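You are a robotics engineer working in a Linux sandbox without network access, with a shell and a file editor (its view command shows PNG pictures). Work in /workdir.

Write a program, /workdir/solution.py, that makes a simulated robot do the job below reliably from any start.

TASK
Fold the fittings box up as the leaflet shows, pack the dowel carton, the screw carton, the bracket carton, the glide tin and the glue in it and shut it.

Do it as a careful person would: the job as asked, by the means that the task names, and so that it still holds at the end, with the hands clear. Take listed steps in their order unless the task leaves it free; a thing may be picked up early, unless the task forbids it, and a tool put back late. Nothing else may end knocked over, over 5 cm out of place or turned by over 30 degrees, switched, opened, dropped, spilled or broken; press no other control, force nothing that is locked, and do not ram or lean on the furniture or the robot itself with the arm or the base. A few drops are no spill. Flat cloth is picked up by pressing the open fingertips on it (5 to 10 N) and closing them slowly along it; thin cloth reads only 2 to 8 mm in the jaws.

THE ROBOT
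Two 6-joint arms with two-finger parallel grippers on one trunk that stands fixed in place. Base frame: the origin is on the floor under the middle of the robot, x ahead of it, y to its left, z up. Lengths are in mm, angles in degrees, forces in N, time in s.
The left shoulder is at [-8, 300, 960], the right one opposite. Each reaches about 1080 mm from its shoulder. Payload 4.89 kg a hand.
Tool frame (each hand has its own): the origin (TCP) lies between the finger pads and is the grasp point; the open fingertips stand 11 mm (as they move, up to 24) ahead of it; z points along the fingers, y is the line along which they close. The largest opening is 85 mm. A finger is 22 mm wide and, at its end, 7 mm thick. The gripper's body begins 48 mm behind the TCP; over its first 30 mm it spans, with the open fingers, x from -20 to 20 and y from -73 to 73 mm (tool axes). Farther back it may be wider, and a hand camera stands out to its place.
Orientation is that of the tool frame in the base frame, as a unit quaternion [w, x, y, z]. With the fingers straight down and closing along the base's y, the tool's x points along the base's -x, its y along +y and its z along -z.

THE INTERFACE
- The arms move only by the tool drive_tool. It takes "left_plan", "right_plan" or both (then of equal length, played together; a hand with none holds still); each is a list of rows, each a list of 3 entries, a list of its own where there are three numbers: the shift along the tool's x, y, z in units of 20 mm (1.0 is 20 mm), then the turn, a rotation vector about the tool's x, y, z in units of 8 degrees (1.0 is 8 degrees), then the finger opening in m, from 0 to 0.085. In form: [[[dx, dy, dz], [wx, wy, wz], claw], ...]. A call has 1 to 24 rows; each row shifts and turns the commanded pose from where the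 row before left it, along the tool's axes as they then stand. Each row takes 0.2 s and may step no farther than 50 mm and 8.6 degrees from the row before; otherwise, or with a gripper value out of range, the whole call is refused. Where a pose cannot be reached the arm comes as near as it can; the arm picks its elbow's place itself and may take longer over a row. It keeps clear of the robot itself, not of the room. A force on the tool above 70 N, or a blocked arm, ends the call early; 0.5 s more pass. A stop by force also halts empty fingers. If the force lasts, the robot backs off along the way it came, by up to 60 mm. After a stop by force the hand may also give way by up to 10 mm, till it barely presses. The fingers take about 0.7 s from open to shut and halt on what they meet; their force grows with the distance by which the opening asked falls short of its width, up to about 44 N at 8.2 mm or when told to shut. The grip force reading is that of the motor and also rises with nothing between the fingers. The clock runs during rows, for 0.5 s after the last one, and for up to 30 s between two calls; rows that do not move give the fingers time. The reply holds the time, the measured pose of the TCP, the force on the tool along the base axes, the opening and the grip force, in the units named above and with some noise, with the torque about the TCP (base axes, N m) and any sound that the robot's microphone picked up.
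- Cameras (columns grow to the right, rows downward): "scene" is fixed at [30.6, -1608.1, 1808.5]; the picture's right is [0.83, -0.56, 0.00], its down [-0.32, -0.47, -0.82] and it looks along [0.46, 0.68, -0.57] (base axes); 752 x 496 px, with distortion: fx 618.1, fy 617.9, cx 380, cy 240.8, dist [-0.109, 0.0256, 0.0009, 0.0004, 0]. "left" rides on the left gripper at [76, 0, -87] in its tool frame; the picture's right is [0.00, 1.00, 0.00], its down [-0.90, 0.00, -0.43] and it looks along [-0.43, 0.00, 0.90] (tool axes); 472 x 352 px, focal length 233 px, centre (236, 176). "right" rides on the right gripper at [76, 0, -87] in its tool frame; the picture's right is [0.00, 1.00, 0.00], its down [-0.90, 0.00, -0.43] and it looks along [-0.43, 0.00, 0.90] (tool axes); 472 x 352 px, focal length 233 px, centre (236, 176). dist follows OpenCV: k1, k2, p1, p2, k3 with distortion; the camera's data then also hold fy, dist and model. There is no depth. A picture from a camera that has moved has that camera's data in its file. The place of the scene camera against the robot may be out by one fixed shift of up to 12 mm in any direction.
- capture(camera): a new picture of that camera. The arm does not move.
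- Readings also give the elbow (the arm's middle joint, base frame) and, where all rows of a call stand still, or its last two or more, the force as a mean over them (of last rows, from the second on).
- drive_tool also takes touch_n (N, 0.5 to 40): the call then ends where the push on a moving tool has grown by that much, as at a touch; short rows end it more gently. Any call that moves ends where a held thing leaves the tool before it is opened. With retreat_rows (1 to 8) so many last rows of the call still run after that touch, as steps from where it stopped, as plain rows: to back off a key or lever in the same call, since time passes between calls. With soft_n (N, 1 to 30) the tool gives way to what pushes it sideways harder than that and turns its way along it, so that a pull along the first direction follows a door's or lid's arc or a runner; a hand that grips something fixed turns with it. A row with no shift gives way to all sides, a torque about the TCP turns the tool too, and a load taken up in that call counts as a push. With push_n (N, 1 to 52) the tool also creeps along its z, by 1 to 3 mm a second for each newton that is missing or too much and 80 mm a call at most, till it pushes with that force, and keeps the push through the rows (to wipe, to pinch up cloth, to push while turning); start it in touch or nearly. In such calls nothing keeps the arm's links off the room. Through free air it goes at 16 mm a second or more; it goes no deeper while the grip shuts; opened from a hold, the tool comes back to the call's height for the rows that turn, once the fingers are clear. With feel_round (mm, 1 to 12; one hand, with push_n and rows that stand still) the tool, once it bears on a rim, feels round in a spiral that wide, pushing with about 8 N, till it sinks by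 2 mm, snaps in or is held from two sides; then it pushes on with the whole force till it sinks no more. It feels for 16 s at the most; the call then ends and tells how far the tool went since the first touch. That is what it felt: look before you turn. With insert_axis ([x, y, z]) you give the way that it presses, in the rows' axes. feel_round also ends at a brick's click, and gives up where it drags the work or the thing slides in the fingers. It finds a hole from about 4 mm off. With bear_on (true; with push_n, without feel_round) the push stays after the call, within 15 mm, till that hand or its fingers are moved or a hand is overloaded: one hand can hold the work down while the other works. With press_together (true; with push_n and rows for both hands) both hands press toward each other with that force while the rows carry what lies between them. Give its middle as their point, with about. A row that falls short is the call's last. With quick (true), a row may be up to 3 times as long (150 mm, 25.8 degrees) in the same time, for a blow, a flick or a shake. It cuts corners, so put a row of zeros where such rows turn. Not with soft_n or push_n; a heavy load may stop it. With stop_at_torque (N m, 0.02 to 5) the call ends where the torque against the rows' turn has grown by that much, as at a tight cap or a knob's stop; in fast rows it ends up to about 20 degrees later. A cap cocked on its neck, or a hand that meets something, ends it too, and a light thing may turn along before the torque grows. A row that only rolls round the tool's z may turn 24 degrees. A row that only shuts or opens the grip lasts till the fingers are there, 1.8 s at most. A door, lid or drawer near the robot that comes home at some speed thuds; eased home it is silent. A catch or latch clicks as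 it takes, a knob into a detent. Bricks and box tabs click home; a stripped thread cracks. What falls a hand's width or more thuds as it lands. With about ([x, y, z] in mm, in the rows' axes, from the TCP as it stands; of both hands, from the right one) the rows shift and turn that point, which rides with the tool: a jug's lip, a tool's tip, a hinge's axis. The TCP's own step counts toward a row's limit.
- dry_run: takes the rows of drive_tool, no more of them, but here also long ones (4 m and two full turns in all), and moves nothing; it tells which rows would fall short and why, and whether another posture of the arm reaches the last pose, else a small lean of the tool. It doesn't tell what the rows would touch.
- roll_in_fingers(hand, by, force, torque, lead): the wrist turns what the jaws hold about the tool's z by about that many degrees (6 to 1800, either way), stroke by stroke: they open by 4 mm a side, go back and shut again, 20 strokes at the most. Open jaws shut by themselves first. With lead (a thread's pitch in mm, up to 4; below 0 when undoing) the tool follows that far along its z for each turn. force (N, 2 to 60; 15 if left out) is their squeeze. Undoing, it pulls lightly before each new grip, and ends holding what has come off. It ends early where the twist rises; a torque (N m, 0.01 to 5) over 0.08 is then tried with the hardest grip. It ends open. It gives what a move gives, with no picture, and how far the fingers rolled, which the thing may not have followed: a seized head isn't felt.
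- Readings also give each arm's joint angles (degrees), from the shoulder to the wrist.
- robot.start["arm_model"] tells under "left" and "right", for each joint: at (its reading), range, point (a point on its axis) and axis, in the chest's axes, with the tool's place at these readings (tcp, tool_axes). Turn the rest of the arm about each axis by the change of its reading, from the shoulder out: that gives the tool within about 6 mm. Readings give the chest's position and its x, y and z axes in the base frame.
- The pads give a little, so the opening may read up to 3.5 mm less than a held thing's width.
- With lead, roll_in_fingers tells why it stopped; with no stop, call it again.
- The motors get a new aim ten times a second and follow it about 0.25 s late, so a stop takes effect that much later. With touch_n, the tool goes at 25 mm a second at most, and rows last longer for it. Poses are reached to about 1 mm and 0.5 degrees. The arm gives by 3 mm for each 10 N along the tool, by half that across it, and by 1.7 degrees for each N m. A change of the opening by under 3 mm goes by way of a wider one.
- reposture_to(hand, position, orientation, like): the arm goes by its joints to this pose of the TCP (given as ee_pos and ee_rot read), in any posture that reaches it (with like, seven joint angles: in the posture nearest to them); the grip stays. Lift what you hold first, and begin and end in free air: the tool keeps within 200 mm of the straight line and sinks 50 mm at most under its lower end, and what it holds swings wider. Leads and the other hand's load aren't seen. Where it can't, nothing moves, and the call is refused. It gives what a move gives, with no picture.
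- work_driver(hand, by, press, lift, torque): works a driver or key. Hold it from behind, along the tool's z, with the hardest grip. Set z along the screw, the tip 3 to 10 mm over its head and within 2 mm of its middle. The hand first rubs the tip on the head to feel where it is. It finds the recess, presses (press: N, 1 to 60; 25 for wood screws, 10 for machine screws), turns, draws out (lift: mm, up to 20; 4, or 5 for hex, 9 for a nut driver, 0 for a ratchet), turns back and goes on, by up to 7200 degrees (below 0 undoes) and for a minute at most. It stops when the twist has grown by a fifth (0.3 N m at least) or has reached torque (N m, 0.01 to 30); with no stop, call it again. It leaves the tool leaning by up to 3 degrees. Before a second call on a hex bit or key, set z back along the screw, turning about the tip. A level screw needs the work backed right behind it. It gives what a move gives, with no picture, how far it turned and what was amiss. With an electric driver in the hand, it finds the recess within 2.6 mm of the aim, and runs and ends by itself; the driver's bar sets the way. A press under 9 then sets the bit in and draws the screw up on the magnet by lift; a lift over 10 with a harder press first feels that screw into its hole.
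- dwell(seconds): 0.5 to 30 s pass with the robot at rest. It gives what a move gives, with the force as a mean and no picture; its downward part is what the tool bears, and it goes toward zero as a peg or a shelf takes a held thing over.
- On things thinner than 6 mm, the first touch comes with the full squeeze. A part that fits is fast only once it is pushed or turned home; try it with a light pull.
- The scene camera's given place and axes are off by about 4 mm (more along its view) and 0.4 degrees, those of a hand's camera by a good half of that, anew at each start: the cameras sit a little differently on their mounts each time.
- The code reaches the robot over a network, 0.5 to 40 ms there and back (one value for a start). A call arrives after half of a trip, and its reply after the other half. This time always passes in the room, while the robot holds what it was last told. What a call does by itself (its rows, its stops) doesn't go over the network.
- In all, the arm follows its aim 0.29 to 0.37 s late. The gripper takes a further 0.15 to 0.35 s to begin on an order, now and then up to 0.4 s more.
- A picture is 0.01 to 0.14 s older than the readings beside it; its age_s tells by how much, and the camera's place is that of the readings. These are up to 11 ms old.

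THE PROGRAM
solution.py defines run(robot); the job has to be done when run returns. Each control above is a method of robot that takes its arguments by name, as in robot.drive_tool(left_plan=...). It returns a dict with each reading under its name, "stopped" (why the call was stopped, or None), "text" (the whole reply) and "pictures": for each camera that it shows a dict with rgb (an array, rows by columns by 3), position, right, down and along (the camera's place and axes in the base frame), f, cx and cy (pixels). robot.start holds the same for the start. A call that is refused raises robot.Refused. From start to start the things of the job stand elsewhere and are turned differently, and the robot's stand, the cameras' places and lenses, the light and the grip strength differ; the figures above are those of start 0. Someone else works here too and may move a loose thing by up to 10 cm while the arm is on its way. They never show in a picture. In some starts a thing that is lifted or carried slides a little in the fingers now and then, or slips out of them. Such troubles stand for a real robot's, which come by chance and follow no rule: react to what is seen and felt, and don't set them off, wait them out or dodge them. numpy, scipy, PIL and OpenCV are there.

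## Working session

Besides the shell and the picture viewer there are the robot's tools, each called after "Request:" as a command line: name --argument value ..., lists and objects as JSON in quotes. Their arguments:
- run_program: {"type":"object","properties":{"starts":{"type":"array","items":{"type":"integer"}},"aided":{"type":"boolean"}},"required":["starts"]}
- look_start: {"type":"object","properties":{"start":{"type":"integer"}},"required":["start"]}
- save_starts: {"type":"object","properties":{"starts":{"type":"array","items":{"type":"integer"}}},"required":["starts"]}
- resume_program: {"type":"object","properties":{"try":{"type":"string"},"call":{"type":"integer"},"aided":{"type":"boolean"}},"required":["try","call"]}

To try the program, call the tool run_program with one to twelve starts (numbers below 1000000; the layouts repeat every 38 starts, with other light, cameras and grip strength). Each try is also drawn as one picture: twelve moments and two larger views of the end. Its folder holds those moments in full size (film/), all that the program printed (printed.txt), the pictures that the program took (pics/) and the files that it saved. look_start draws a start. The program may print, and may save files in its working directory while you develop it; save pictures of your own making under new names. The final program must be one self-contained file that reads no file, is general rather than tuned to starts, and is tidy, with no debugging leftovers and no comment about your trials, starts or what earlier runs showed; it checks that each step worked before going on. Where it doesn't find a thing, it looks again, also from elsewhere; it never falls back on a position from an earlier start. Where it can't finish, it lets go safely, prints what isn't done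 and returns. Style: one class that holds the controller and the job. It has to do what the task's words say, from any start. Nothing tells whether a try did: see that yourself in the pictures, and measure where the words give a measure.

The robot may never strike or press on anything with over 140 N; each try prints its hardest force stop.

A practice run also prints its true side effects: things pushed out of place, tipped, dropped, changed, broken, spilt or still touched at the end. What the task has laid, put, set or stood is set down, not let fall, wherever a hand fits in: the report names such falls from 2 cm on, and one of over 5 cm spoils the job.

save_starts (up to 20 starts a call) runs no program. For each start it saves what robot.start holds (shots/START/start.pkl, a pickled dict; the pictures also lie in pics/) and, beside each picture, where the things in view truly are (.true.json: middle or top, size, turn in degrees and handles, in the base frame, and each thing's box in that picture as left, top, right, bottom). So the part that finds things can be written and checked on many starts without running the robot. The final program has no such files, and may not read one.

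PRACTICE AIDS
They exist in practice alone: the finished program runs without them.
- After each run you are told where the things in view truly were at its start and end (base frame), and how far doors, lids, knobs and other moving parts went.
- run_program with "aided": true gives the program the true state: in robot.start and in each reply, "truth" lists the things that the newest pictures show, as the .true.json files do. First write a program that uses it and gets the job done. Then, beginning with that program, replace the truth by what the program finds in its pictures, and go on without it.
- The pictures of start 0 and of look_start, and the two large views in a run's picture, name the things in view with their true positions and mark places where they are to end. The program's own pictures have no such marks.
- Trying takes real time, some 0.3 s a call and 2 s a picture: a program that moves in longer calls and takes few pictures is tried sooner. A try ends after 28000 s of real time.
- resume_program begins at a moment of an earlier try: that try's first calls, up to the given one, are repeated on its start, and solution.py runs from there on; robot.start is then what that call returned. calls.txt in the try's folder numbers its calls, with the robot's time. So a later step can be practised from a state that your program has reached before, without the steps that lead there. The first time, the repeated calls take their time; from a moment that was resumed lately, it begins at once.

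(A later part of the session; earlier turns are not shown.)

```bash
cd /workdir; cat src/p0_head.py
```

```text
"""Fold the fittings box, pack the five fittings into it and shut it.

Lengths are in mm and angles in degrees. Box axes: the origin lies on the table under the
middle of the floor panel, X runs along the hinge of the lid, Y toward the lid, Z up.
"""
import re

import cv2
import numpy as np
from scipy.optimize import least_squares
from scipy.spatial.transform import Rotation

HANDS = ('left', 'right')
EX, EY, UP = np.eye(3)
TABLE = 740.0
CARD = 3.0
ARM_FOOT = {'left': np.array([60.0, 420.0]), 'right': np.array([60.0, -420.0])}
FINGERS_DOWN = np.diag([-1.0, 1.0, -1.0])

# Colours as (log red/green, log blue/green), measured from the colour of the blue table top.
COLOURS = {'table': (0.0, 0.0), 'card': (0.38, -0.45), 'white': (0.21, -0.2),
           'blue': (-0.2, 0.24), 'green': (-0.2, -0.45), 'red': (1.1, -0.27),
           'orange': (0.95, -0.8), 'yellow': (0.42, -1.4)}

# Colour, size and place in the box (long side along X).
ITEMS = {'bracket carton': ('red', (50, 44, 28), (58, 39)),
         'dowel carton': ('green', (66, 44, 26), (47, -29)),
         'glide tin': ('yellow', (43, 43, 22), (2, 39)),
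         'screw carton': ('blue', (58, 40, 24), (-56, 39)),
         'glue': ('orange', (55, 34, 20), (-42, -29))}
NOZZLE = 25
# How far a carried item can slide down in the fingers before it leaves them.
SAG = 22

# The angles of the creases while the front wall is being locked and while the lid is being shut.
FRONT_STATES = {'flat': {'front wall': 0, 'wall top': 10, 'inner wall': 3},
                'raised': {'front wall': 42, 'wall top': 17, 'inner wall': 6},
                'rolled': {'front wall': 51, 'wall top': 57, 'inner wall': 49},
                'locked': {'front wall': 90, 'wall top': 81, 'inner wall': 98}}
LID_STATES = {'open': {'back wall': 37, 'lid': 21, ('wing', 1): 58, ('wing', -1): 58},
              'tucked': {'back wall': 88, 'lid': 70, ('wing', 1): 88, ('wing', -1): 88}}

# The map of the table: its corner, the side of a cell and the number of cells along x and y.
MAP_CORNER, CELL, MAP_SHAPE = np.array([400.0, -1400.0]), 5.0, (170, 350)
MAP_CELLS = np.dstack([*(MAP_CORNER[:, None, None] + np.indices(MAP_SHAPE) * CELL),
                       np.full(MAP_SHAPE, TABLE)])

# How the flat blank slides: its centre of friction and the radius over which that is spread.
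BLANK_MIDDLE, BLANK_SPREAD = 70j, 165.0
BLANK_RIM = np.array([s * x + 1j * y for s in (1, -1) for x, y in (
    (96, -198), (139, -147), (150, -126), (151, -60), (151, 0), (151, 60), (150, 126), (139, 147),
    (139, 194), (139, 243), (139, 292), (80, 357), (27, 357))])


def mirrored(half):
    return half + [(-x, y) for x, y in half[::-1]]


def box_panels():
    """For each panel: its parent, a point on its crease, the crease's axis, its outline."""
    panels = {
        'floor': (None, (0, 0), (1, 0), mirrored([(101.5, -91.5), (101.5, 91.5)])),
        'front wall': ('floor', (0, -91.5), (-1, 0), mirrored([(101.5, -141.5), (101.5, -91.5)])),
        'wall top': ('front wall', (0, -141.5), (-1, 0), mirrored([(98.5, -148.3), (98.5, -141.5)])),
        'inner wall': ('wall top', (0, -148.3), (-1, 0), mirrored([(96, -196.5), (98.5, -148.3)])),
        'back wall': ('floor', (0, 91.5), (1, 0), mirrored([(101.5, 91.5), (101.5, 141.5)])),
        'lid': ('back wall', (0, 141.5), (1, 0), mirrored([(97.5, 141.5), (97.5, 314.5)])),
        'flap': ('lid', (0, 314.5), (1, 0), mirrored([(92, 314.5), (80, 356.5)]))}
    ear = [(103.8, 88.2), (149, 88.2), (149, 126), (139, 146.7), (103.8, 146.7)]
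    wing = [(97.2, 148.5), (109, 152.5), (123, 165), (139, 193.5), (139, 292), (97.2, 307)]
    for s in (1, -1):
        panels['side', s] = ('floor', (101.5 * s, 0), (0, -s), [
            (101.5 * s, -88.2), (151.4 * s, -88.2), (151.4 * s, 88.2), (101.5 * s, 88.2)])
        panels['front ear', s] = (('side', s), (0, -88.2), (-1, 0), [(s * x, -y) for x, y in ear])
        panels['back ear', s] = (('side', s), (0, 88.2), (1, 0), [(s * x, y) for x, y in ear])
        panels['wing', s] = ('lid', (97.2 * s, 0), (0, -s), [(s * x, y) for x, y in wing])
        panels['tab', s] = ('inner wall', (0, -196.5), (-1, 0), [
            (38 * s, -196.5), (73 * s, -196.5), (72 * s, -199.7), (39 * s, -199.7)])
    return panels


PANELS = box_panels()


def sin(angle):
    return np.sin(np.radians(angle))


def cos(angle):
    return np.cos(np.radians(angle))


def wrap(angle, period=360):
    return (angle + period / 2) % period - period / 2


def unit(v):
    return np.asarray(v, float) / np.linalg.norm(v)


def bearing(v):
    return np.degrees(np.arctan2(v[1], v[0]))


def level(angle):
    return np.array([cos(angle), sin(angle), 0.0])


def spin(vector):
    """The matrix of a rotation vector in degrees."""
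    return cv2.Rodrigues(np.radians(np.asarray(vector, float)))[0]


def frame(z, y):
    """Tool axes with this z, and with y as near to the given one as it can be."""
    z = unit(z)
    y = unit(np.asarray(y, float) - z * (z @ y))
    return np.column_stack([np.cross(y, z), y, z])


def lean(toward, angle, x):
    """Tool axes that point down and by an angle toward a side, with x near the given one."""
    z = np.asarray(toward, float) * sin(angle) - UP * cos(angle)
    return frame(z, np.cross(z, x))


def split_turn(axes):
    """Tool axes as a lean (a level rotation vector) and a heading, in one vector."""
    side = np.cross(-UP, axes[:, 2])
    size = np.linalg.norm(side)
    swing = side / max(size, 1e-12) * np.degrees(np.arctan2(size, -axes[2, 2]))
    return np.array([swing[0], swing[1], bearing(-spin(-swing) @ axes[:, 0])])


def join_turn(turn):
    return spin([turn[0], turn[1], 0]) @ spin(UP * turn[2]) @ FINGERS_DOWN


def other_hand(hand):
    return HANDS[hand == 'left']


def tip_length(opening):
    """How far the fingertips stand ahead of the TCP."""
    return np.sqrt(57.5 ** 2 - (opening / 2 - 5.7) ** 2) - 33


def spare_reach(hand, position, pointing):
    """How much farther out the arm could hold a tool that points this way."""
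    out = position[:2] - ARM_FOOT[hand]
    return (913 + 250 * pointing[:2] @ unit(out) - 130 * (1 + pointing[2])
            - (position[2] - TABLE) ** 2 / 1830 - np.linalg.norm(out))


def within_reach(hand, position, axes):
    """A position in free air, drawn toward the arm if it is too far off."""
    if position[2] < TABLE + 90:
        return position
    inward = unit(np.r_[ARM_FOOT[hand] - position[:2], 0])
    return position + inward * max(0, 6 - spare_reach(hand, position, axes[:, 2]))


def pitched(heading, pitch):
    """Tool axes with the camera behind, seen along a heading, and the fingers leaning ahead."""
    return lean(level(heading), pitch, -level(heading))


def placed(points, pose):
    """Points of a thing at pose (x, y, yaw) on the table, in the base frame."""
    return np.asarray(points, float) @ spin(UP * pose[2]).T + [pose[0], pose[1], TABLE]


def panel_frames(angles):
    """The turn and shift of every panel from where it lies in the flat blank."""
    frames = {None: (np.eye(3), np.zeros(3))}
    for name, (parent, point, axis, _) in PANELS.items():
        turn, shift = frames[parent]
        own, point = spin(np.r_[axis, 0] * angles.get(name, 0)), np.r_[point, CARD / 2]
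        frames[name] = turn @ own, shift + turn @ (point - own @ point)
    return frames


def on_lid(point, wall, lid):
    turn, shift = panel_frames({'back wall': wall, 'lid': lid})['lid']
    return turn @ point + shift


def prism(outline, height):
    return np.array([(x, y, z) for z in (0, height) for x, y in outline], float)


def along_outline(outline, spacing):
    """Points along the edges of an outline, and the direction of the edge at each."""
    points, ways = [], []
    for a, b in zip(np.array(outline, float), np.roll(outline, -1, 0)):
        count = int(round(np.linalg.norm(b - a) / spacing))
        points += [a + (b - a) * (k + 0.5) / count for k in range(count)]
        ways += [unit(b - a)] * count
    return np.array(points), np.array(ways)


def sample(image, pixels):
    """Values of an image between its pixels; zero outside it."""
    pixels = np.asarray(pixels, np.float32)
    grid = pixels.reshape(len(pixels), -1, 2)
    return cv2.remap(image, grid, None, cv2.INTER_LINEAR).reshape(pixels.shape[:-1])


def paint(image, pixels):
    """Fill the convex hull of some points."""
    points = np.clip(pixels * 16, -3e5, 3e5).round().astype(np.int32)
    cv2.fillConvexPoly(image, cv2.convexHull(points), 1, shift=4)


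def distance_from(cells):
    return CELL * np.minimum(cv2.distanceTransform((~cells).astype(np.uint8), cv2.DIST_L2, 5), 200)


def project(view, points):
    seen = (np.asarray(points, float) - view['eye']) @ view['axes']
    return seen[..., :2] / np.maximum(seen[..., 2:], 5) * view['f'] + view['centre']


def backproject(view, pixels, height):
    """The points at a height over the table that pixels show."""
    rays = (pixels - view['centre']) / view['f'] @ view['axes'].T[:2] + view['axes'][:, 2]
    return view['eye'] + rays * (TABLE + height - view['eye'][2]) / np.minimum(rays[..., 2:], -1e-3)


def longest_run(flags):
    """The first and last index of the longest unbroken row of true flags."""
    steps = np.flatnonzero(np.diff(np.r_[0, flags, 0])).reshape(-1, 2)
    return max(steps, key=np.ptp, default=np.array([0, 1])) - (0, 1)


def climb(score, start, steps, rounds=4):
    """A local maximum of score, found with steps that are halved in each round."""
    best, top, steps = np.array(start, float), score(start), np.diag(np.array(steps, float))
    for _ in range(rounds):
        gained = True
        while gained:
            gained = False
            for step in np.vstack([steps, -steps]):
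                value = score(best + step)
                if value > top:
                    best, top, gained = best + step, value, True
        steps /= 2
    return best, top


def edge_pushes():
    """Ways to push the flat blank with two fingertips, as complex numbers in box axes.

    Each has the point between the fingers, the way into the edge, the opening, the centre
    about which the blank then turns, and the turn in radians for each millimetre.
    """
    edges = [(356.5j, -1j, 85, (-48, -24, 0, 24, 48), (-14, -7, 0, 7, 14)),
             (52 + 356.5j, -1j, 40, (0,), (-14, -7))]
    for s in (1, -1):
        edges += [(151.4 * s, -s, 85, (-56, 0, 56), (-14, 0, 14)),
                  (139 * s + 243j, -s, 64, (0,), (-14, 0, 14))]
    pushes = []
    for middle, inward, opening, offsets, slants in edges:
        for offset in offsets:
            for slant in slants:
                force = inward * np.exp(1j * np.radians(slant))
                arm = middle + 1j * inward * offset - BLANK_MIDDLE
                rate = (np.conj(arm) * force).imag / BLANK_SPREAD ** 2 + 1e-7
                pushes.append((middle + 0.55j * inward * offset, inward, opening,
                               BLANK_MIDDLE + 1j * force / rate, rate))
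    return pushes


def pushed(pose, centre, turn):
    """The pose of the blank after it has turned about a centre given in its own axes."""
    shift = np.exp(1j * np.radians(pose[..., 2])) * centre * (1 - np.exp(1j * turn))
    return pose + np.stack(np.broadcast_arrays(shift.real, shift.imag, np.degrees(turn)), -1)


def flat_points(pose, points):
    """Where complex points of the blank lie, for any number of poses."""
    points = pose[..., :1] + 1j * pose[..., 1:2] + np.exp(1j * np.radians(pose[..., 2:])) * points
    return np.stack([points.real, points.imag], -1)


class Trouble(Exception):
    """A step did not work."""


class Slipped(Trouble):
    """A carried item has left the fingers."""


class BoxPacker:
    """The controller of both arms, what the cameras tell, and the job."""

    def __init__(self, robot):
        self.robot = robot
        self.reading = dict(robot.start)
        self.aim = {hand: self.pose(hand) for hand in HANDS}
        self.claw = {hand: min(85.0, self.width(hand)) for hand in HANDS}
        self.table_colour = None
        self.mount_error = np.zeros(6)
        self.box = None
        self.angles = {}
        self.items = {}
        self.holding = None
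        self.clicks = 0
        self.edge = self.leaflet_gap = self.table_gap = None
```

```bash
cd /workdir; cat src/p1_motion.py src/p2_vision.py
```

```text
    # ---------------------------------------------------------------- readings and axes

    def pose(self, hand):
        w, x, y, z = self.reading[hand + '_ee_rot']
        return (np.array(self.reading[hand + '_ee_pos'], float),
                Rotation.from_quat([x, y, z, w]).as_matrix())

    def width(self, hand):
        return self.reading[hand + '_grip_width']

    def force(self, hand):
        return np.array(self.reading[hand + '_wrist_force'])

    def box_axes(self):
        return spin(UP * self.box[2])

    def in_box(self, point):
        return (point - np.r_[self.box[:2], TABLE]) @ self.box_axes()

    def fingertip(self, hand):
        """The point between the fingertips, in box axes."""
        position, axes = self.pose(hand)
        return self.in_box(position + axes[:, 2] * tip_length(self.width(hand)))

    def at(self, point, axes, opening=0):
        """The target that puts the fingertips at a point; point and tool axes in box axes."""
        axes = self.box_axes() @ axes
        return placed(point, self.box) - axes[:, 2] * tip_length(opening), axes, opening

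    # ---------------------------------------------------------------- moving

    def fill_in(self, ways, step, turn):
        """Cut the hands' ways into rows of poses. The wrist never rolls through its back."""
        traces = {hand: [] for hand in ways}
        last = {hand: (*self.aim[hand], self.claw[hand]) for hand in ways}
        for targets in zip(*ways.values()):
            legs, count = {}, 1
            for hand, target in zip(ways, targets):
                target = [old if new is None else new
                          for new, old in zip((*target, None, None, None), last[hand])]
                begin, end = (np.r_[pose[0], split_turn(pose[1])] for pose in (last[hand], target))
                count = max(count, np.linalg.norm(end[:3] - begin[:3]) / step,
                            np.linalg.norm(end[3:] - begin[3:]) / turn)
                legs[hand], last[hand] = (begin, end), target
            for hand, (begin, end) in legs.items():
                for row in np.linspace(begin, end, int(np.ceil(count - 1e-6)) + 1)[1:]:
                    traces[hand].append((row[:3], join_turn(row[3:]), last[hand][2]))
        return traces

    def drive(self, ways, step=44, turn=8, **options):
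        """Lead hands through targets (position, axes, opening). True if a touch ended it."""
        while any(ways.values()):
            traces, plans = self.fill_in(ways, step, turn), {}
            for hand, trace in traces.items():
                plans[hand + '_plan'] = []
                for position, axes, opening in trace[:24]:
                    old_position, old_axes = self.aim[hand]
                    twist = np.degrees(Rotation.from_matrix(old_axes.T @ axes).as_rotvec())
                    plans[hand + '_plan'].append([((position - old_position) @ old_axes / 20).tolist(),
                                                  (twist / 8).tolist(), float(opening) / 1000])
                    self.aim[hand], self.claw[hand] = (position, axes), opening
            self.reading = self.robot.drive_tool(**plans, **options)
            self.clicks += self.reading['text'].count('click')
            stopped, done = self.reading['stopped'] or '', 24
            short = 'out of reach' in self.reading['text']
            if stopped or short:
                self.aim.update({hand: self.pose(hand) for hand in ways})
            if 'held thing left' in stopped:
                self.check_hold()
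                done = int(re.search(r'row (\d+)', stopped).group(1)) - 1
            elif 'as much as was asked' in stopped:
                return True
            elif stopped or short:
                raise Trouble(stopped.split(';')[0] or 'a pose was out of reach')
            ways = {hand: trace[done:] for hand, trace in traces.items()}
        return False

    def check_hold(self):
        """Make sure that a carried item is still between the fingers."""
        if self.holding is not None:
            self.wait(1)
            if abs(self.width('right') - self.holding) > 6:
                self.holding = None
                raise Slipped('it slipped out of the fingers')

    def move(self, hand, way, **options):
        return self.drive({hand: way}, **options)

    def shift(self, hand, by, **options):
        return self.move(hand, [(self.aim[hand][0] + by,)], **options)

    def grip(self, hand, opening):
        self.move(hand, [(None, None, opening)] * 3)

    def trace(self, hand, points, axes, opening=0, **options):
        """Lead the fingertips through points, in box axes."""
        return self.move(hand, [self.at(point, axes, opening) for point in points], **options)

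    def go(self, hand, way):
        """Move through free air and reckon on from where the hand has truly come to rest."""
        self.move(hand, way + [()] * 3)
        self.aim[hand] = self.pose(hand)

    def settle(self, hand, target):
        """Go to a target and take out the arm's small error there."""
        self.go(hand, [target])
        if np.linalg.norm(self.aim[hand][0] - target[0]) > 0.7:
            self.go(hand, [target])

    def travel(self, hand, target, height=135):
        """Rise to a height over the table, go across, round the other hand, and come down."""
        start, goal = (np.r_[p[:2], max(p[2], TABLE + height)] for p in (self.aim[hand][0], target[0]))
        way = [(start,), (goal, *target[1:]), (), target]
        other = self.aim[other_hand(hand)][0][:2]
        gaps = np.linalg.norm(np.linspace(start, goal, 20)[:, :2] - other, axis=1)
        if gaps.min() < min(170, gaps[0] - 10, gaps[-1] - 10):
            way.insert(1, (np.r_[other + (0, 175 * np.sign(ARM_FOOT[hand][1])), goal[2]],))
        self.go(hand, [(within_reach(hand, position, axes), axes, opening)
                       for position, axes, opening in self.fill_in({hand: way}, 42, 8)[hand]])

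    def rest(self, hand, height=135):
        """Take a hand out of the other one's way."""
        position = (570, 230, 1030) if hand == 'left' else (620, -620, 1030)
        self.travel(hand, (np.array(position, float), FINGERS_DOWN), height)

    def wait(self, seconds):
        self.reading = self.robot.dwell(seconds=seconds)

    def hold_down(self, hand, x, y, slant, force, aside=0):
        """Pin the card to the table with shut fingers that lean away from their own arm."""
        toward = level((90 if hand == 'left' else -90) - aside)
        axes = lean(toward, slant, -toward)
        self.travel(hand, self.at((x, y, 60), axes))
        self.settle(hand, self.at((x, y, 9 + 11 * sin(slant)), axes))
        if not self.shift(hand, -12 * UP, touch_n=3):
            raise Trouble('the card was not under the fingers')
        self.bear_down(hand, force)

    def bear_down(self, hand, force):
        """Keep pressing straight down, with no sideways push left that would drag the card."""
        options = dict(push_n=force, bear_on=True, insert_axis=(-UP @ self.aim[hand][1]).tolist())
        self.move(hand, [()] * 5, **options)
        sideways = self.force(hand) * (1, 1, 0)
        if np.linalg.norm(sideways) > 4:
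            self.move(hand, [(self.aim[hand][0] + sideways / 3.2,)] * 4, **options)

    def lift_off(self, hand):
        position, axes = self.aim[hand]
        self.move(hand, [(within_reach(hand, position + 110 * UP, axes),)])
        self.aim[hand] = self.pose(hand)

    def withdraw(self, hand):
        """Let go of the card, wherever the hand has stopped, and rise."""
        self.aim[hand] = self.pose(hand)
        if self.width(hand) > 1:
            self.grip(hand, min(85, self.width(hand) + 14))
        self.lift_off(hand)

    def skim(self, hand, target, spare=0):
        """Bring fingertips from a target 5 mm over the table down to brush it, or its level."""
        self.settle(hand, target)
        touched = self.shift(hand, -6.5 * UP, touch_n=2)
        sunk = target[0][2] - self.pose(hand)[0][2]
        if touched and sunk < 2.7:
            raise Trouble('the fingers came down on the card instead of beside it')
        self.shift(hand, UP * (spare + (-0.7 if touched and sunk < 5.6 else sunk - 4.9)))

    # ---------------------------------------------------------------- pictures

    def look(self):
        """A view from the camera on the right hand."""
        picture = self.robot.capture(camera='right')['pictures']['right']
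        return self.read_picture(picture, self.claw['right'])

    def read_picture(self, picture, opening):
        """A view: the camera's geometry and, pixel by pixel, which colour it shows."""
        rgb = cv2.GaussianBlur(picture['rgb'].astype(np.float32), (0, 0), 0.6) + 4
        log = np.log(rgb)
        chroma = log[..., ::2] - log[..., 1:2]
        row, column = np.indices(rgb.shape[:2])
        aside = np.abs(column - picture['cx']) - 1.85 * opening / 2
        below = row - (196 + opening / 7)
        fingers = ((below >= 0) & (aside >= -12 - below / 8)
                   & (aside <= np.maximum(40 + below / 2, 2 * below - 2)))
        clear = (rgb.max(2) > 24) & (row < 335) & ~fingers
        table, light = self.colour_of_table(chroma[clear], log[..., 1][clear])
        chroma -= table
        distance = np.array([np.hypot(chroma[..., 0] - a, chroma[..., 1] - b)
                             for a, b in COLOURS.values()])
        nearest = distance.argmin(0)
        view = {name: ((nearest == k) & clear).astype(np.float32) for k, name in enumerate(COLOURS)}
        view['white'] *= log[..., 1] > light + 0.15
        # The gloss of the tin pales its yellow, but leaves it less red than card.
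        gloss = view['card'] * (1.6 * chroma[..., 0] + chroma[..., 1] < -0.1) * (chroma[..., 1] < -0.6)
        view['card'] -= gloss
        view['yellow'] += gloss
        view.update(clear=clear.astype(np.float32), pixels=np.dstack([column, row]),
                    flutes=cv2.morphologyEx(log[..., 0], cv2.MORPH_BLACKHAT, np.ones((5, 5))) * clear,
                    warmth=(rgb[..., 0] / np.exp(table[0]) - rgb[..., 2] / np.exp(table[1])),
                    f=picture['f'], centre=np.array([picture['cx'], picture['cy']]),
                    given=(np.array(picture['position'], float), np.column_stack(
                        [picture['right'], picture['down'], picture['along']])))
        view.update(self.mounted(view, self.mount_error))
        if 'back wall' in self.angles:
            # In the warm light inside the box the blue carton takes on the table's colour.
            inside = self.in_tray(backproject(view, view['pixels'], 25))
            view['blue'] += view['table'] * inside
        return view

    def colour_of_table(self, chroma, light):
        """The colour and brightness of the table top, the bluest large surface in view."""
        if self.table_colour is None:
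            counts, reds, blues = np.histogram2d(*chroma.T, bins=100, range=[(-1.5, 1.5)] * 2)
            counts = cv2.GaussianBlur(counts, (0, 0), 1)
            peaks = np.argwhere((counts == cv2.dilate(counts, np.ones((5, 5))))
                                & (counts > 0.06 * counts.max()))
            red, blue = max(peaks, key=lambda peak: peak[1] - peak[0])
            self.table_colour = np.array([reds[red], blues[blue]]) + 0.015
        colour = self.table_colour
        for _ in range(3):
            near = np.linalg.norm(chroma - colour, axis=1) < 0.08
            if near.sum() < 500:
                return colour, np.median(light) - 0.25
            colour = chroma[near].mean(0)
        return colour, np.median(light[near])

    @staticmethod
    def mounted(view, error):
        """The place and axes of a view's camera with a shift and a turn on its mount."""
        eye, axes = view['given']
        return {**view, 'eye': eye + axes @ error[:3], 'axes': axes @ spin(error[3:])}

    # ---------------------------------------------------------------- the table

    def map_table(self, views):
        """Find the table's edges and how far each spot on it is from them and the leaflet."""
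        blue, card, white = (sum(sample(view[colour], project(view, MAP_CELLS)) for view in views)
                             for colour in ('table', 'card', 'white'))
        blue = cv2.morphologyEx((blue > 0.5).astype(np.uint8), cv2.MORPH_OPEN, np.ones((5, 5)))
        rows = longest_run(blue.sum(1) > 25)
        unbroken = cv2.morphologyEx(blue, cv2.MORPH_CLOSE, np.ones((1, 25))) | (card > 0.5)
        columns = longest_run(unbroken[rows[0]:rows[0] + 60].sum(0) > 25)
        if np.ptp(rows) < 60 or np.ptp(columns) < 180:
            raise Trouble('the table is not in view')
        self.edge = MAP_CORNER[0] + CELL * rows[0]
        top = np.zeros(MAP_SHAPE, np.uint8)
        top[rows[0]:-1, columns[0]:columns[-1] + 1] = 1
        white = ((white > 0.5) & (top > 0) & (blue == 0)
                 & (MAP_CELLS[..., 0] > self.edge + 300)).astype(np.uint8)
        white = cv2.morphologyEx(white, cv2.MORPH_CLOSE, np.ones((3, 3)))
        _, labels, sizes, _ = cv2.connectedComponentsWithStats(white)
        leaflet = (sizes[labels, cv2.CC_STAT_AREA] > 8000 / CELL ** 2) & (labels > 0)
        leaflet = np.maximum.accumulate(leaflet, axis=0)
        self.leaflet_gap = distance_from(leaflet) - distance_from(~leaflet)
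        self.table_gap = distance_from(top == 0)

    @staticmethod
    def read_map(grid, points):
        index = ((np.asarray(points)[..., :2] - MAP_CORNER) / CELL).round().astype(int)
        index = np.clip(index, 0, np.array(MAP_SHAPE) - 1)
        return grid[index[..., 0], index[..., 1]]

    # ---------------------------------------------------------------- the box

    @staticmethod
    def silhouette(view, pose, angles, zoom=1):
        frames = panel_frames(angles)
        image = np.zeros(np.array(view['card'].shape) * zoom, np.uint8)
        for name, panel in PANELS.items():
            turn, shift = frames[name]
            corners = placed(prism(panel[3], CARD) @ turn.T + shift, pose)
            if ((corners - view['eye']) @ view['axes'][:, 2]).min() > 5:
                paint(image, (project(view, corners) + 0.5) * zoom - 0.5)
        return image

    def overlap(self, views, pose, angles):
        """How many more card pixels than table pixels the box would cover."""
        for view in views:
            if 'votes' not in view:
                over_table = self.read_map(self.table_gap, backproject(view, view['pixels'], 0)) > 12
                view['votes'] = (view['card'] - view['table']) * over_table
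        return sum(float((view['votes'] * self.silhouette(view, pose, angles)).sum()) for view in views)

    def search_blank(self, views):
        """The pose of the flat blank, wherever it lies, to a few millimetres."""
        card, seen = (sum(sample(view[layer], project(view, MAP_CELLS)) for view in views)
                      for layer in ('card', 'clear'))
        likeness = (2 * card - seen) / np.maximum(seen, 1) * (self.leaflet_gap > 0)
        found = []
        for yaw in range(0, 360, 3):
            shape = np.zeros((161, 161), np.uint8)
            for panel in PANELS.values():
                paint(shape, placed(prism(panel[3], 0), (0, 0, yaw))[:, 1::-1] / CELL + 80)
            score = cv2.filter2D(likeness, -1, (shape / shape.sum()).astype(np.float32),
                                 borderType=cv2.BORDER_CONSTANT)
            index = np.unravel_index(score.argmax(), score.shape)
            found.append((score.max(), *MAP_CELLS[index][:2], yaw))
        score, *pose = max(found)
        return np.array(pose) if score > 0.6 else None

    def outline_matches(self, view, pose, angles, reach):
        """Points of the box's outline, and where card gives way to table near each of them."""
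        frames, zoom = panel_frames(angles), 3
        covered = self.silhouette(view, pose, angles, zoom).astype(np.float32)
        offsets = np.arange(-reach - 4, reach + 4.1, 0.5)
        matches = []
        for name, panel in PANELS.items():
            points, ways = along_outline(panel[3], 7)
            points = np.vstack([np.c_[points, np.full(len(points), z)] for z in (0, 0, CARD, CARD)])
            ways = np.vstack([np.c_[ways, np.zeros(len(ways))] * s for s in (1, -1, 1, -1)])
            turn, shift = frames[name]
            pixels, ahead = (project(view, placed(p @ turn.T + shift, pose))
                             for p in (points, points + ways))
            length = np.linalg.norm(ahead - pixels, axis=1, keepdims=True)
            normals = (ahead - pixels)[:, ::-1] * [1, -1] / np.maximum(length, 1e-9)
            keep = (sample(view['clear'], pixels) > 0.9) & (length[:, 0] > 0.15)
            for out in (0.7, 3):
                keep &= sample(covered, (pixels + out * normals + 0.5) * zoom - 0.5) < 0.5
            if not keep.any():
                continue
            points, pixels, normals = points[keep], pixels[keep], normals[keep]
            line = pixels[:, None] + offsets[:, None] * normals[:, None]
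            warmth = sample(view['warmth'], line)
            drop = (warmth[:, 6:-10] - warmth[:, 10:-6]) * (
                (sample(view['card'], line)[:, 2:-14] > 0.5)
                & (sample(view['table'], line)[:, 15:-1] > 0.5))
            at = (drop / (1 + (offsets[8:-8] / reach) ** 2)).argmax(1)
            rows = np.flatnonzero(drop[np.arange(len(at)), at] > 3)
            window = at[rows, None] + np.arange(2, 15)
            slope = np.maximum(-np.diff(warmth[rows[:, None], window]), 0) ** 2
            offset = (slope * (offsets[window[:, :-1]] + 0.25)).sum(1) / slope.sum(1)
            matches.append((name, points[rows], normals[rows],
                            pixels[rows] + offset[:, None] * normals[rows]))
        return matches

    def fit_box(self, views, pose, angles, reaches=(10, 5, 3), slack=3.0, calibrate=False):
        """Fit the box's pose and raised panels, and if asked the camera's mount, to the views.

        Gives the pose, the angles and how many outline points agree with them.
        """
        raised = [name for name, angle in angles.items() if angle]
        first = np.r_[pose, [angles[name] for name in raised], np.zeros(6 * calibrate)]
        spread = np.r_[12, 12, 5, np.full(len(raised), slack), ([3] * 3 + [0.3] * 3) * calibrate]

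        def unpack(values):
            mount = values[-6:] if calibrate else self.mount_error
            return (values[:3], dict(zip(raised, values[3:])),
                    [self.mounted(view, mount) for view in views], mount)

        def misses(values):
            place, bends, optics, _ = unpack(values)
            frames, errors = panel_frames(bends), [np.zeros(0)]
            for lens, found in zip(optics, matches):
                if found:
                    points = np.vstack([p @ frames[n][0].T + frames[n][1] for n, p, _, _ in found])
                    normals, targets = (np.vstack([match[k] for match in found]) for k in (2, 3))
                    errors.append(((project(lens, placed(points, place)) - targets) * normals).sum(1))
            return np.concatenate(errors)

        def costs(values):
            soft = reach / 4
            return np.r_[soft * np.arcsinh(misses(values) / soft), (values - first) / spread]

        values = first
        for reach in reaches:
            place, bends, optics, _ = unpack(values)
            matches = [self.outline_matches(lens, place, bends, reach) for lens in optics]
            values = least_squares(costs, values, x_scale=spread, max_nfev=12, ftol=1e-4).x
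        place, bends, _, self.mount_error = unpack(values)
        return place, bends, int((np.abs(misses(values)) < 1.2).sum())

    def locate(self, views, slack=3.0, shapes=({},)):
        """Bring the box's pose up to date, and its angles, if it may have one of several shapes."""
        def fit(start, angles):
            pose, top = climb(lambda pose: self.overlap(views, pose, angles)
                              - 12 * np.linalg.norm((pose - start) * (1, 1, 3)), start, (32, 32, 10), 3)
            return top, pose, angles

        shapes = [{**self.angles, **shape} for shape in shapes]
        fits = [fit(self.box, angles) for angles in shapes]
        card = sum(np.maximum(view['votes'], 0).sum() for view in views)
        if max(top for top, _, _ in fits) < 0.85 * card:
            starts = self.box + (np.indices((7, 7, 3)).reshape(3, -1).T - (3, 3, 1)) * (55, 55, 22)
            for angles in shapes:
                ranked = sorted(starts, key=lambda start: -self.overlap(views, start, angles))
                fits += [fit(start, angles) for start in ranked[:3]]
        top, rough, angles = max(fits, key=lambda fit: fit[0])
        pose, _, agreeing = self.fit_box(views, rough, angles, slack=slack)
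        if agreeing < 20 or top < 0.5 * card:
            return False
        self.angles = angles
        self.note_box(pose)
        return True

    def note_box(self, pose):
        """Take note of a new pose of the box; what lies in it goes along."""
        for item in self.items.values():
            if item['floor']:
                spot = placed(self.in_box(np.r_[item['pose'][:2], TABLE]), pose)
                item['pose'] = np.r_[spot[:2], item['pose'][2] + pose[2] - self.box[2]]
        self.box = np.array(pose, float)

    def inspect(self, x, y, height=300, heading=0, slack=3.0, shapes=({},)):
        """Look down on a point of the box and locate it; again from another side if need be."""
        views = []
        for turn, more in ((heading, 0), (90 - heading, 40)):
            position = placed((x, y, height + more), self.box) - 10 * level(turn)
            self.travel('right', (position, pitched(turn, 0), 0), height + more)
            views.append(self.look())
            if self.locate(views, slack, shapes):
                return views
        raise Trouble('the box is not to be seen')

    def look_into_box(self, **options):
        return self.inspect(-20, -10, 300, 90, **options)

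    def calibrate(self):
        """Learn how the camera sits on its mount from views of the flat blank."""
        views = []
        for x, y, height, heading in ((-40, 80, 260, 0), (20, 40, 200, 90),
                                      (-60, -60, 130, 0), (20, 90, 200, -90)):
            self.travel('right', (placed((x, y, height), self.box), pitched(heading, 0), 0))
            views.append(self.look())
        self.locate(views)
        self.box, _, agreeing = self.fit_box(views, self.box, {}, calibrate=True)
        if agreeing < 200:
            raise Trouble('the blank is not to be seen')

    def measure_angle(self, views, name, least=0, most=105):
        """The angle of a crease as the views show it; the expected one where they can't tell."""
        rim = along_outline(PANELS[name][3], 2)[0]
        rim = np.c_[rim, np.full(len(rim), CARD / 2)]
        heights = rim @ panel_frames({**self.angles, name: 60})[name][0][2]
        rim = rim[heights > heights.max() - 9]
        flutes = [np.minimum(cv2.dilate(view['flutes'], np.ones((3, 3))), 0.4) for view in views]

        def score(angle):
            angles = {**self.angles, name: angle}
            turn, shift = panel_frames(angles)[name]
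            points = placed(rim @ turn.T + shift, self.box)
            cut_edge = sum(sample(dark, project(view, points)).sum() for dark, view in zip(flutes, views))
            surprise = abs(angle - self.angles[name])
            return self.overlap(views, self.box, angles) + 25 * cut_edge - 1.5 * surprise

        return max(np.arange(least, most + 1, 3.0), key=score)

    # ---------------------------------------------------------------- the fittings

    @staticmethod
    def item_parts(name, size):
        """The convex parts of an item that lies with this length, width and height."""
        length, width, height = size
        if name == 'glide tin':
            disc = [(cos(a), sin(a)) for a in range(0, 360, 20)]
            if width == length:
                return [prism(np.array(disc) * length / 2, height)]
            return [np.array([(x * length / 2, y, (z + 1) * height / 2)
                              for x, z in disc for y in (-width / 2, width / 2)])]
        body = prism(mirrored([(length / 2, -width / 2), (length / 2, width / 2)]), height)
        if name != 'glue':
            return [body]
        middle = UP * height / 2
        body = np.vstack([body - np.sign(body - middle) * 4 * (1 - axis) for axis in np.eye(3)])
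        return [body, np.array([middle + (length / 2 + x, r * cos(a), r * sin(a))
                                for x, r in ((0, 7), (NOZZLE, 2)) for a in range(0, 360, 60)])]

    def fit_item(self, view, name, spot, floor):
        """The pose and size of an item near a spot that best explain the view, or None."""
        colour, (length, width, height), _ = ITEMS[name]
        around = project(view, placed(prism(mirrored([(70, -70), (70, 70)]), 45), (*spot[:2], 0)))
        low = np.clip(around.min(0), 0, np.array(view['card'].shape[::-1]) - 8).astype(int)
        high = np.maximum(around.max(0).astype(int), low + 8)
        layers = {layer: view[layer][low[1]:high[1], low[0]:high[0]]
                  for layer in (*COLOURS, 'clear', 'pixels')}
        over_table = sum(self.read_map(self.table_gap, backproject(view, layers['pixels'], z))
                         for z in (0, 30)) > 0
        own, square = layers[colour] * over_table, np.ones((5, 5))
        label = layers['white'] * over_table * (name != 'glide tin')
        inside = cv2.morphologyEx(own + label, cv2.MORPH_CLOSE, square)
        outside = cv2.morphologyEx(layers['card'], cv2.MORPH_OPEN, square) + sum(
            layers[other] for other in COLOURS if other not in (colour, 'card', 'white'))
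        likeness = cv2.GaussianBlur(inside - outside * (1 - inside), (0, 0), 1.2)
        likeness, own, clear = (cv2.resize(layer, None, fx=2, fy=2)
                                for layer in (likeness, own, layers['clear']))

        def cover(pose):
            image = np.zeros(own.shape, np.uint8)
            for part in parts:
                paint(image, (project(view, placed(part + UP * floor, pose)) - low) * 2 + 0.5)
            return image

        def score(pose):
            return cv2.sumElems(likeness * cover(pose))[0]

        fits = []
        for size, trust in (((length, width, height), 1.0), ((length, height, width), 0.92)):
            parts = self.item_parts(name, size)
            turns = range(0, 360 if name == 'glue' else 180 if size[0] != size[1] else 1, 30)
            rough = max((climb(score, (*spot[:2], yaw), (6, 6, 10), 1) for yaw in turns),
                        key=lambda fit: fit[1])
            pose, top = climb(score, rough[0], (3, 3, 5))
            image = cover(pose)
            area = max(image.sum(), 1)
            whole = image[[0, -1]].sum() + image[:, [0, -1]].sum() == 0
            seen = whole and (clear * image).sum() > 0.85 * area and (own * image).sum() > 0.03 * area
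            fit = {'pose': pose, 'size': size, 'floor': floor, 'match': top / area}
            fits.append((top * trust, seen, fit))
        _, seen, fit = max(fits, key=lambda fit: fit[0])
        return fit if seen and fit['match'] > 0.55 else None

    def spots(self, view, colours):
        """Where on the table the view shows patches of these colours, the largest first."""
        found = []
        for colour in colours:
            patches = cv2.morphologyEx(view[colour].astype(np.uint8), cv2.MORPH_CLOSE, np.ones((5, 5)))
            _, _, stats, middles = cv2.connectedComponentsWithStats(patches)
            for pixels, middle in zip(stats[1:, cv2.CC_STAT_AREA], middles[1:]):
                spot = backproject(view, middle, 18)
                area = pixels * ((spot - view['eye']) @ view['axes'][:, 2] / view['f']) ** 2
                if (pixels > 5 and 50 < area < 9000 and self.read_map(self.table_gap, spot) > 0
                        and self.read_map(self.leaflet_gap, spot) > -30):
                    found.append((area, spot))
        return [spot for _, spot in sorted(found, key=lambda entry: -entry[0])]

    def find_item(self, view, name):
        """The item, if this view shows it from near by, on the table or in the box."""
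        fits = [self.fit_item(view, name, spot, CARD * self.in_tray(spot))
                for spot in self.spots(view, [ITEMS[name][0]])[:3]
                if np.linalg.norm(spot - view['eye']) < 340]
        return max(filter(None, fits), key=lambda fit: fit['match'], default=None)

    def beyond_walls(self, points):
        """How far points on the table lie outside the box's walls, once these are up."""
        offsets = (np.asarray(points)[..., :2] - self.box[:2]) @ self.box_axes()[:2, :2]
        return (np.abs(offsets - (0, 3)) - (101, 90)).max(-1) + 1000 * ('back wall' not in self.angles)

    def in_tray(self, points):
        return self.beyond_walls(points) < 0
```

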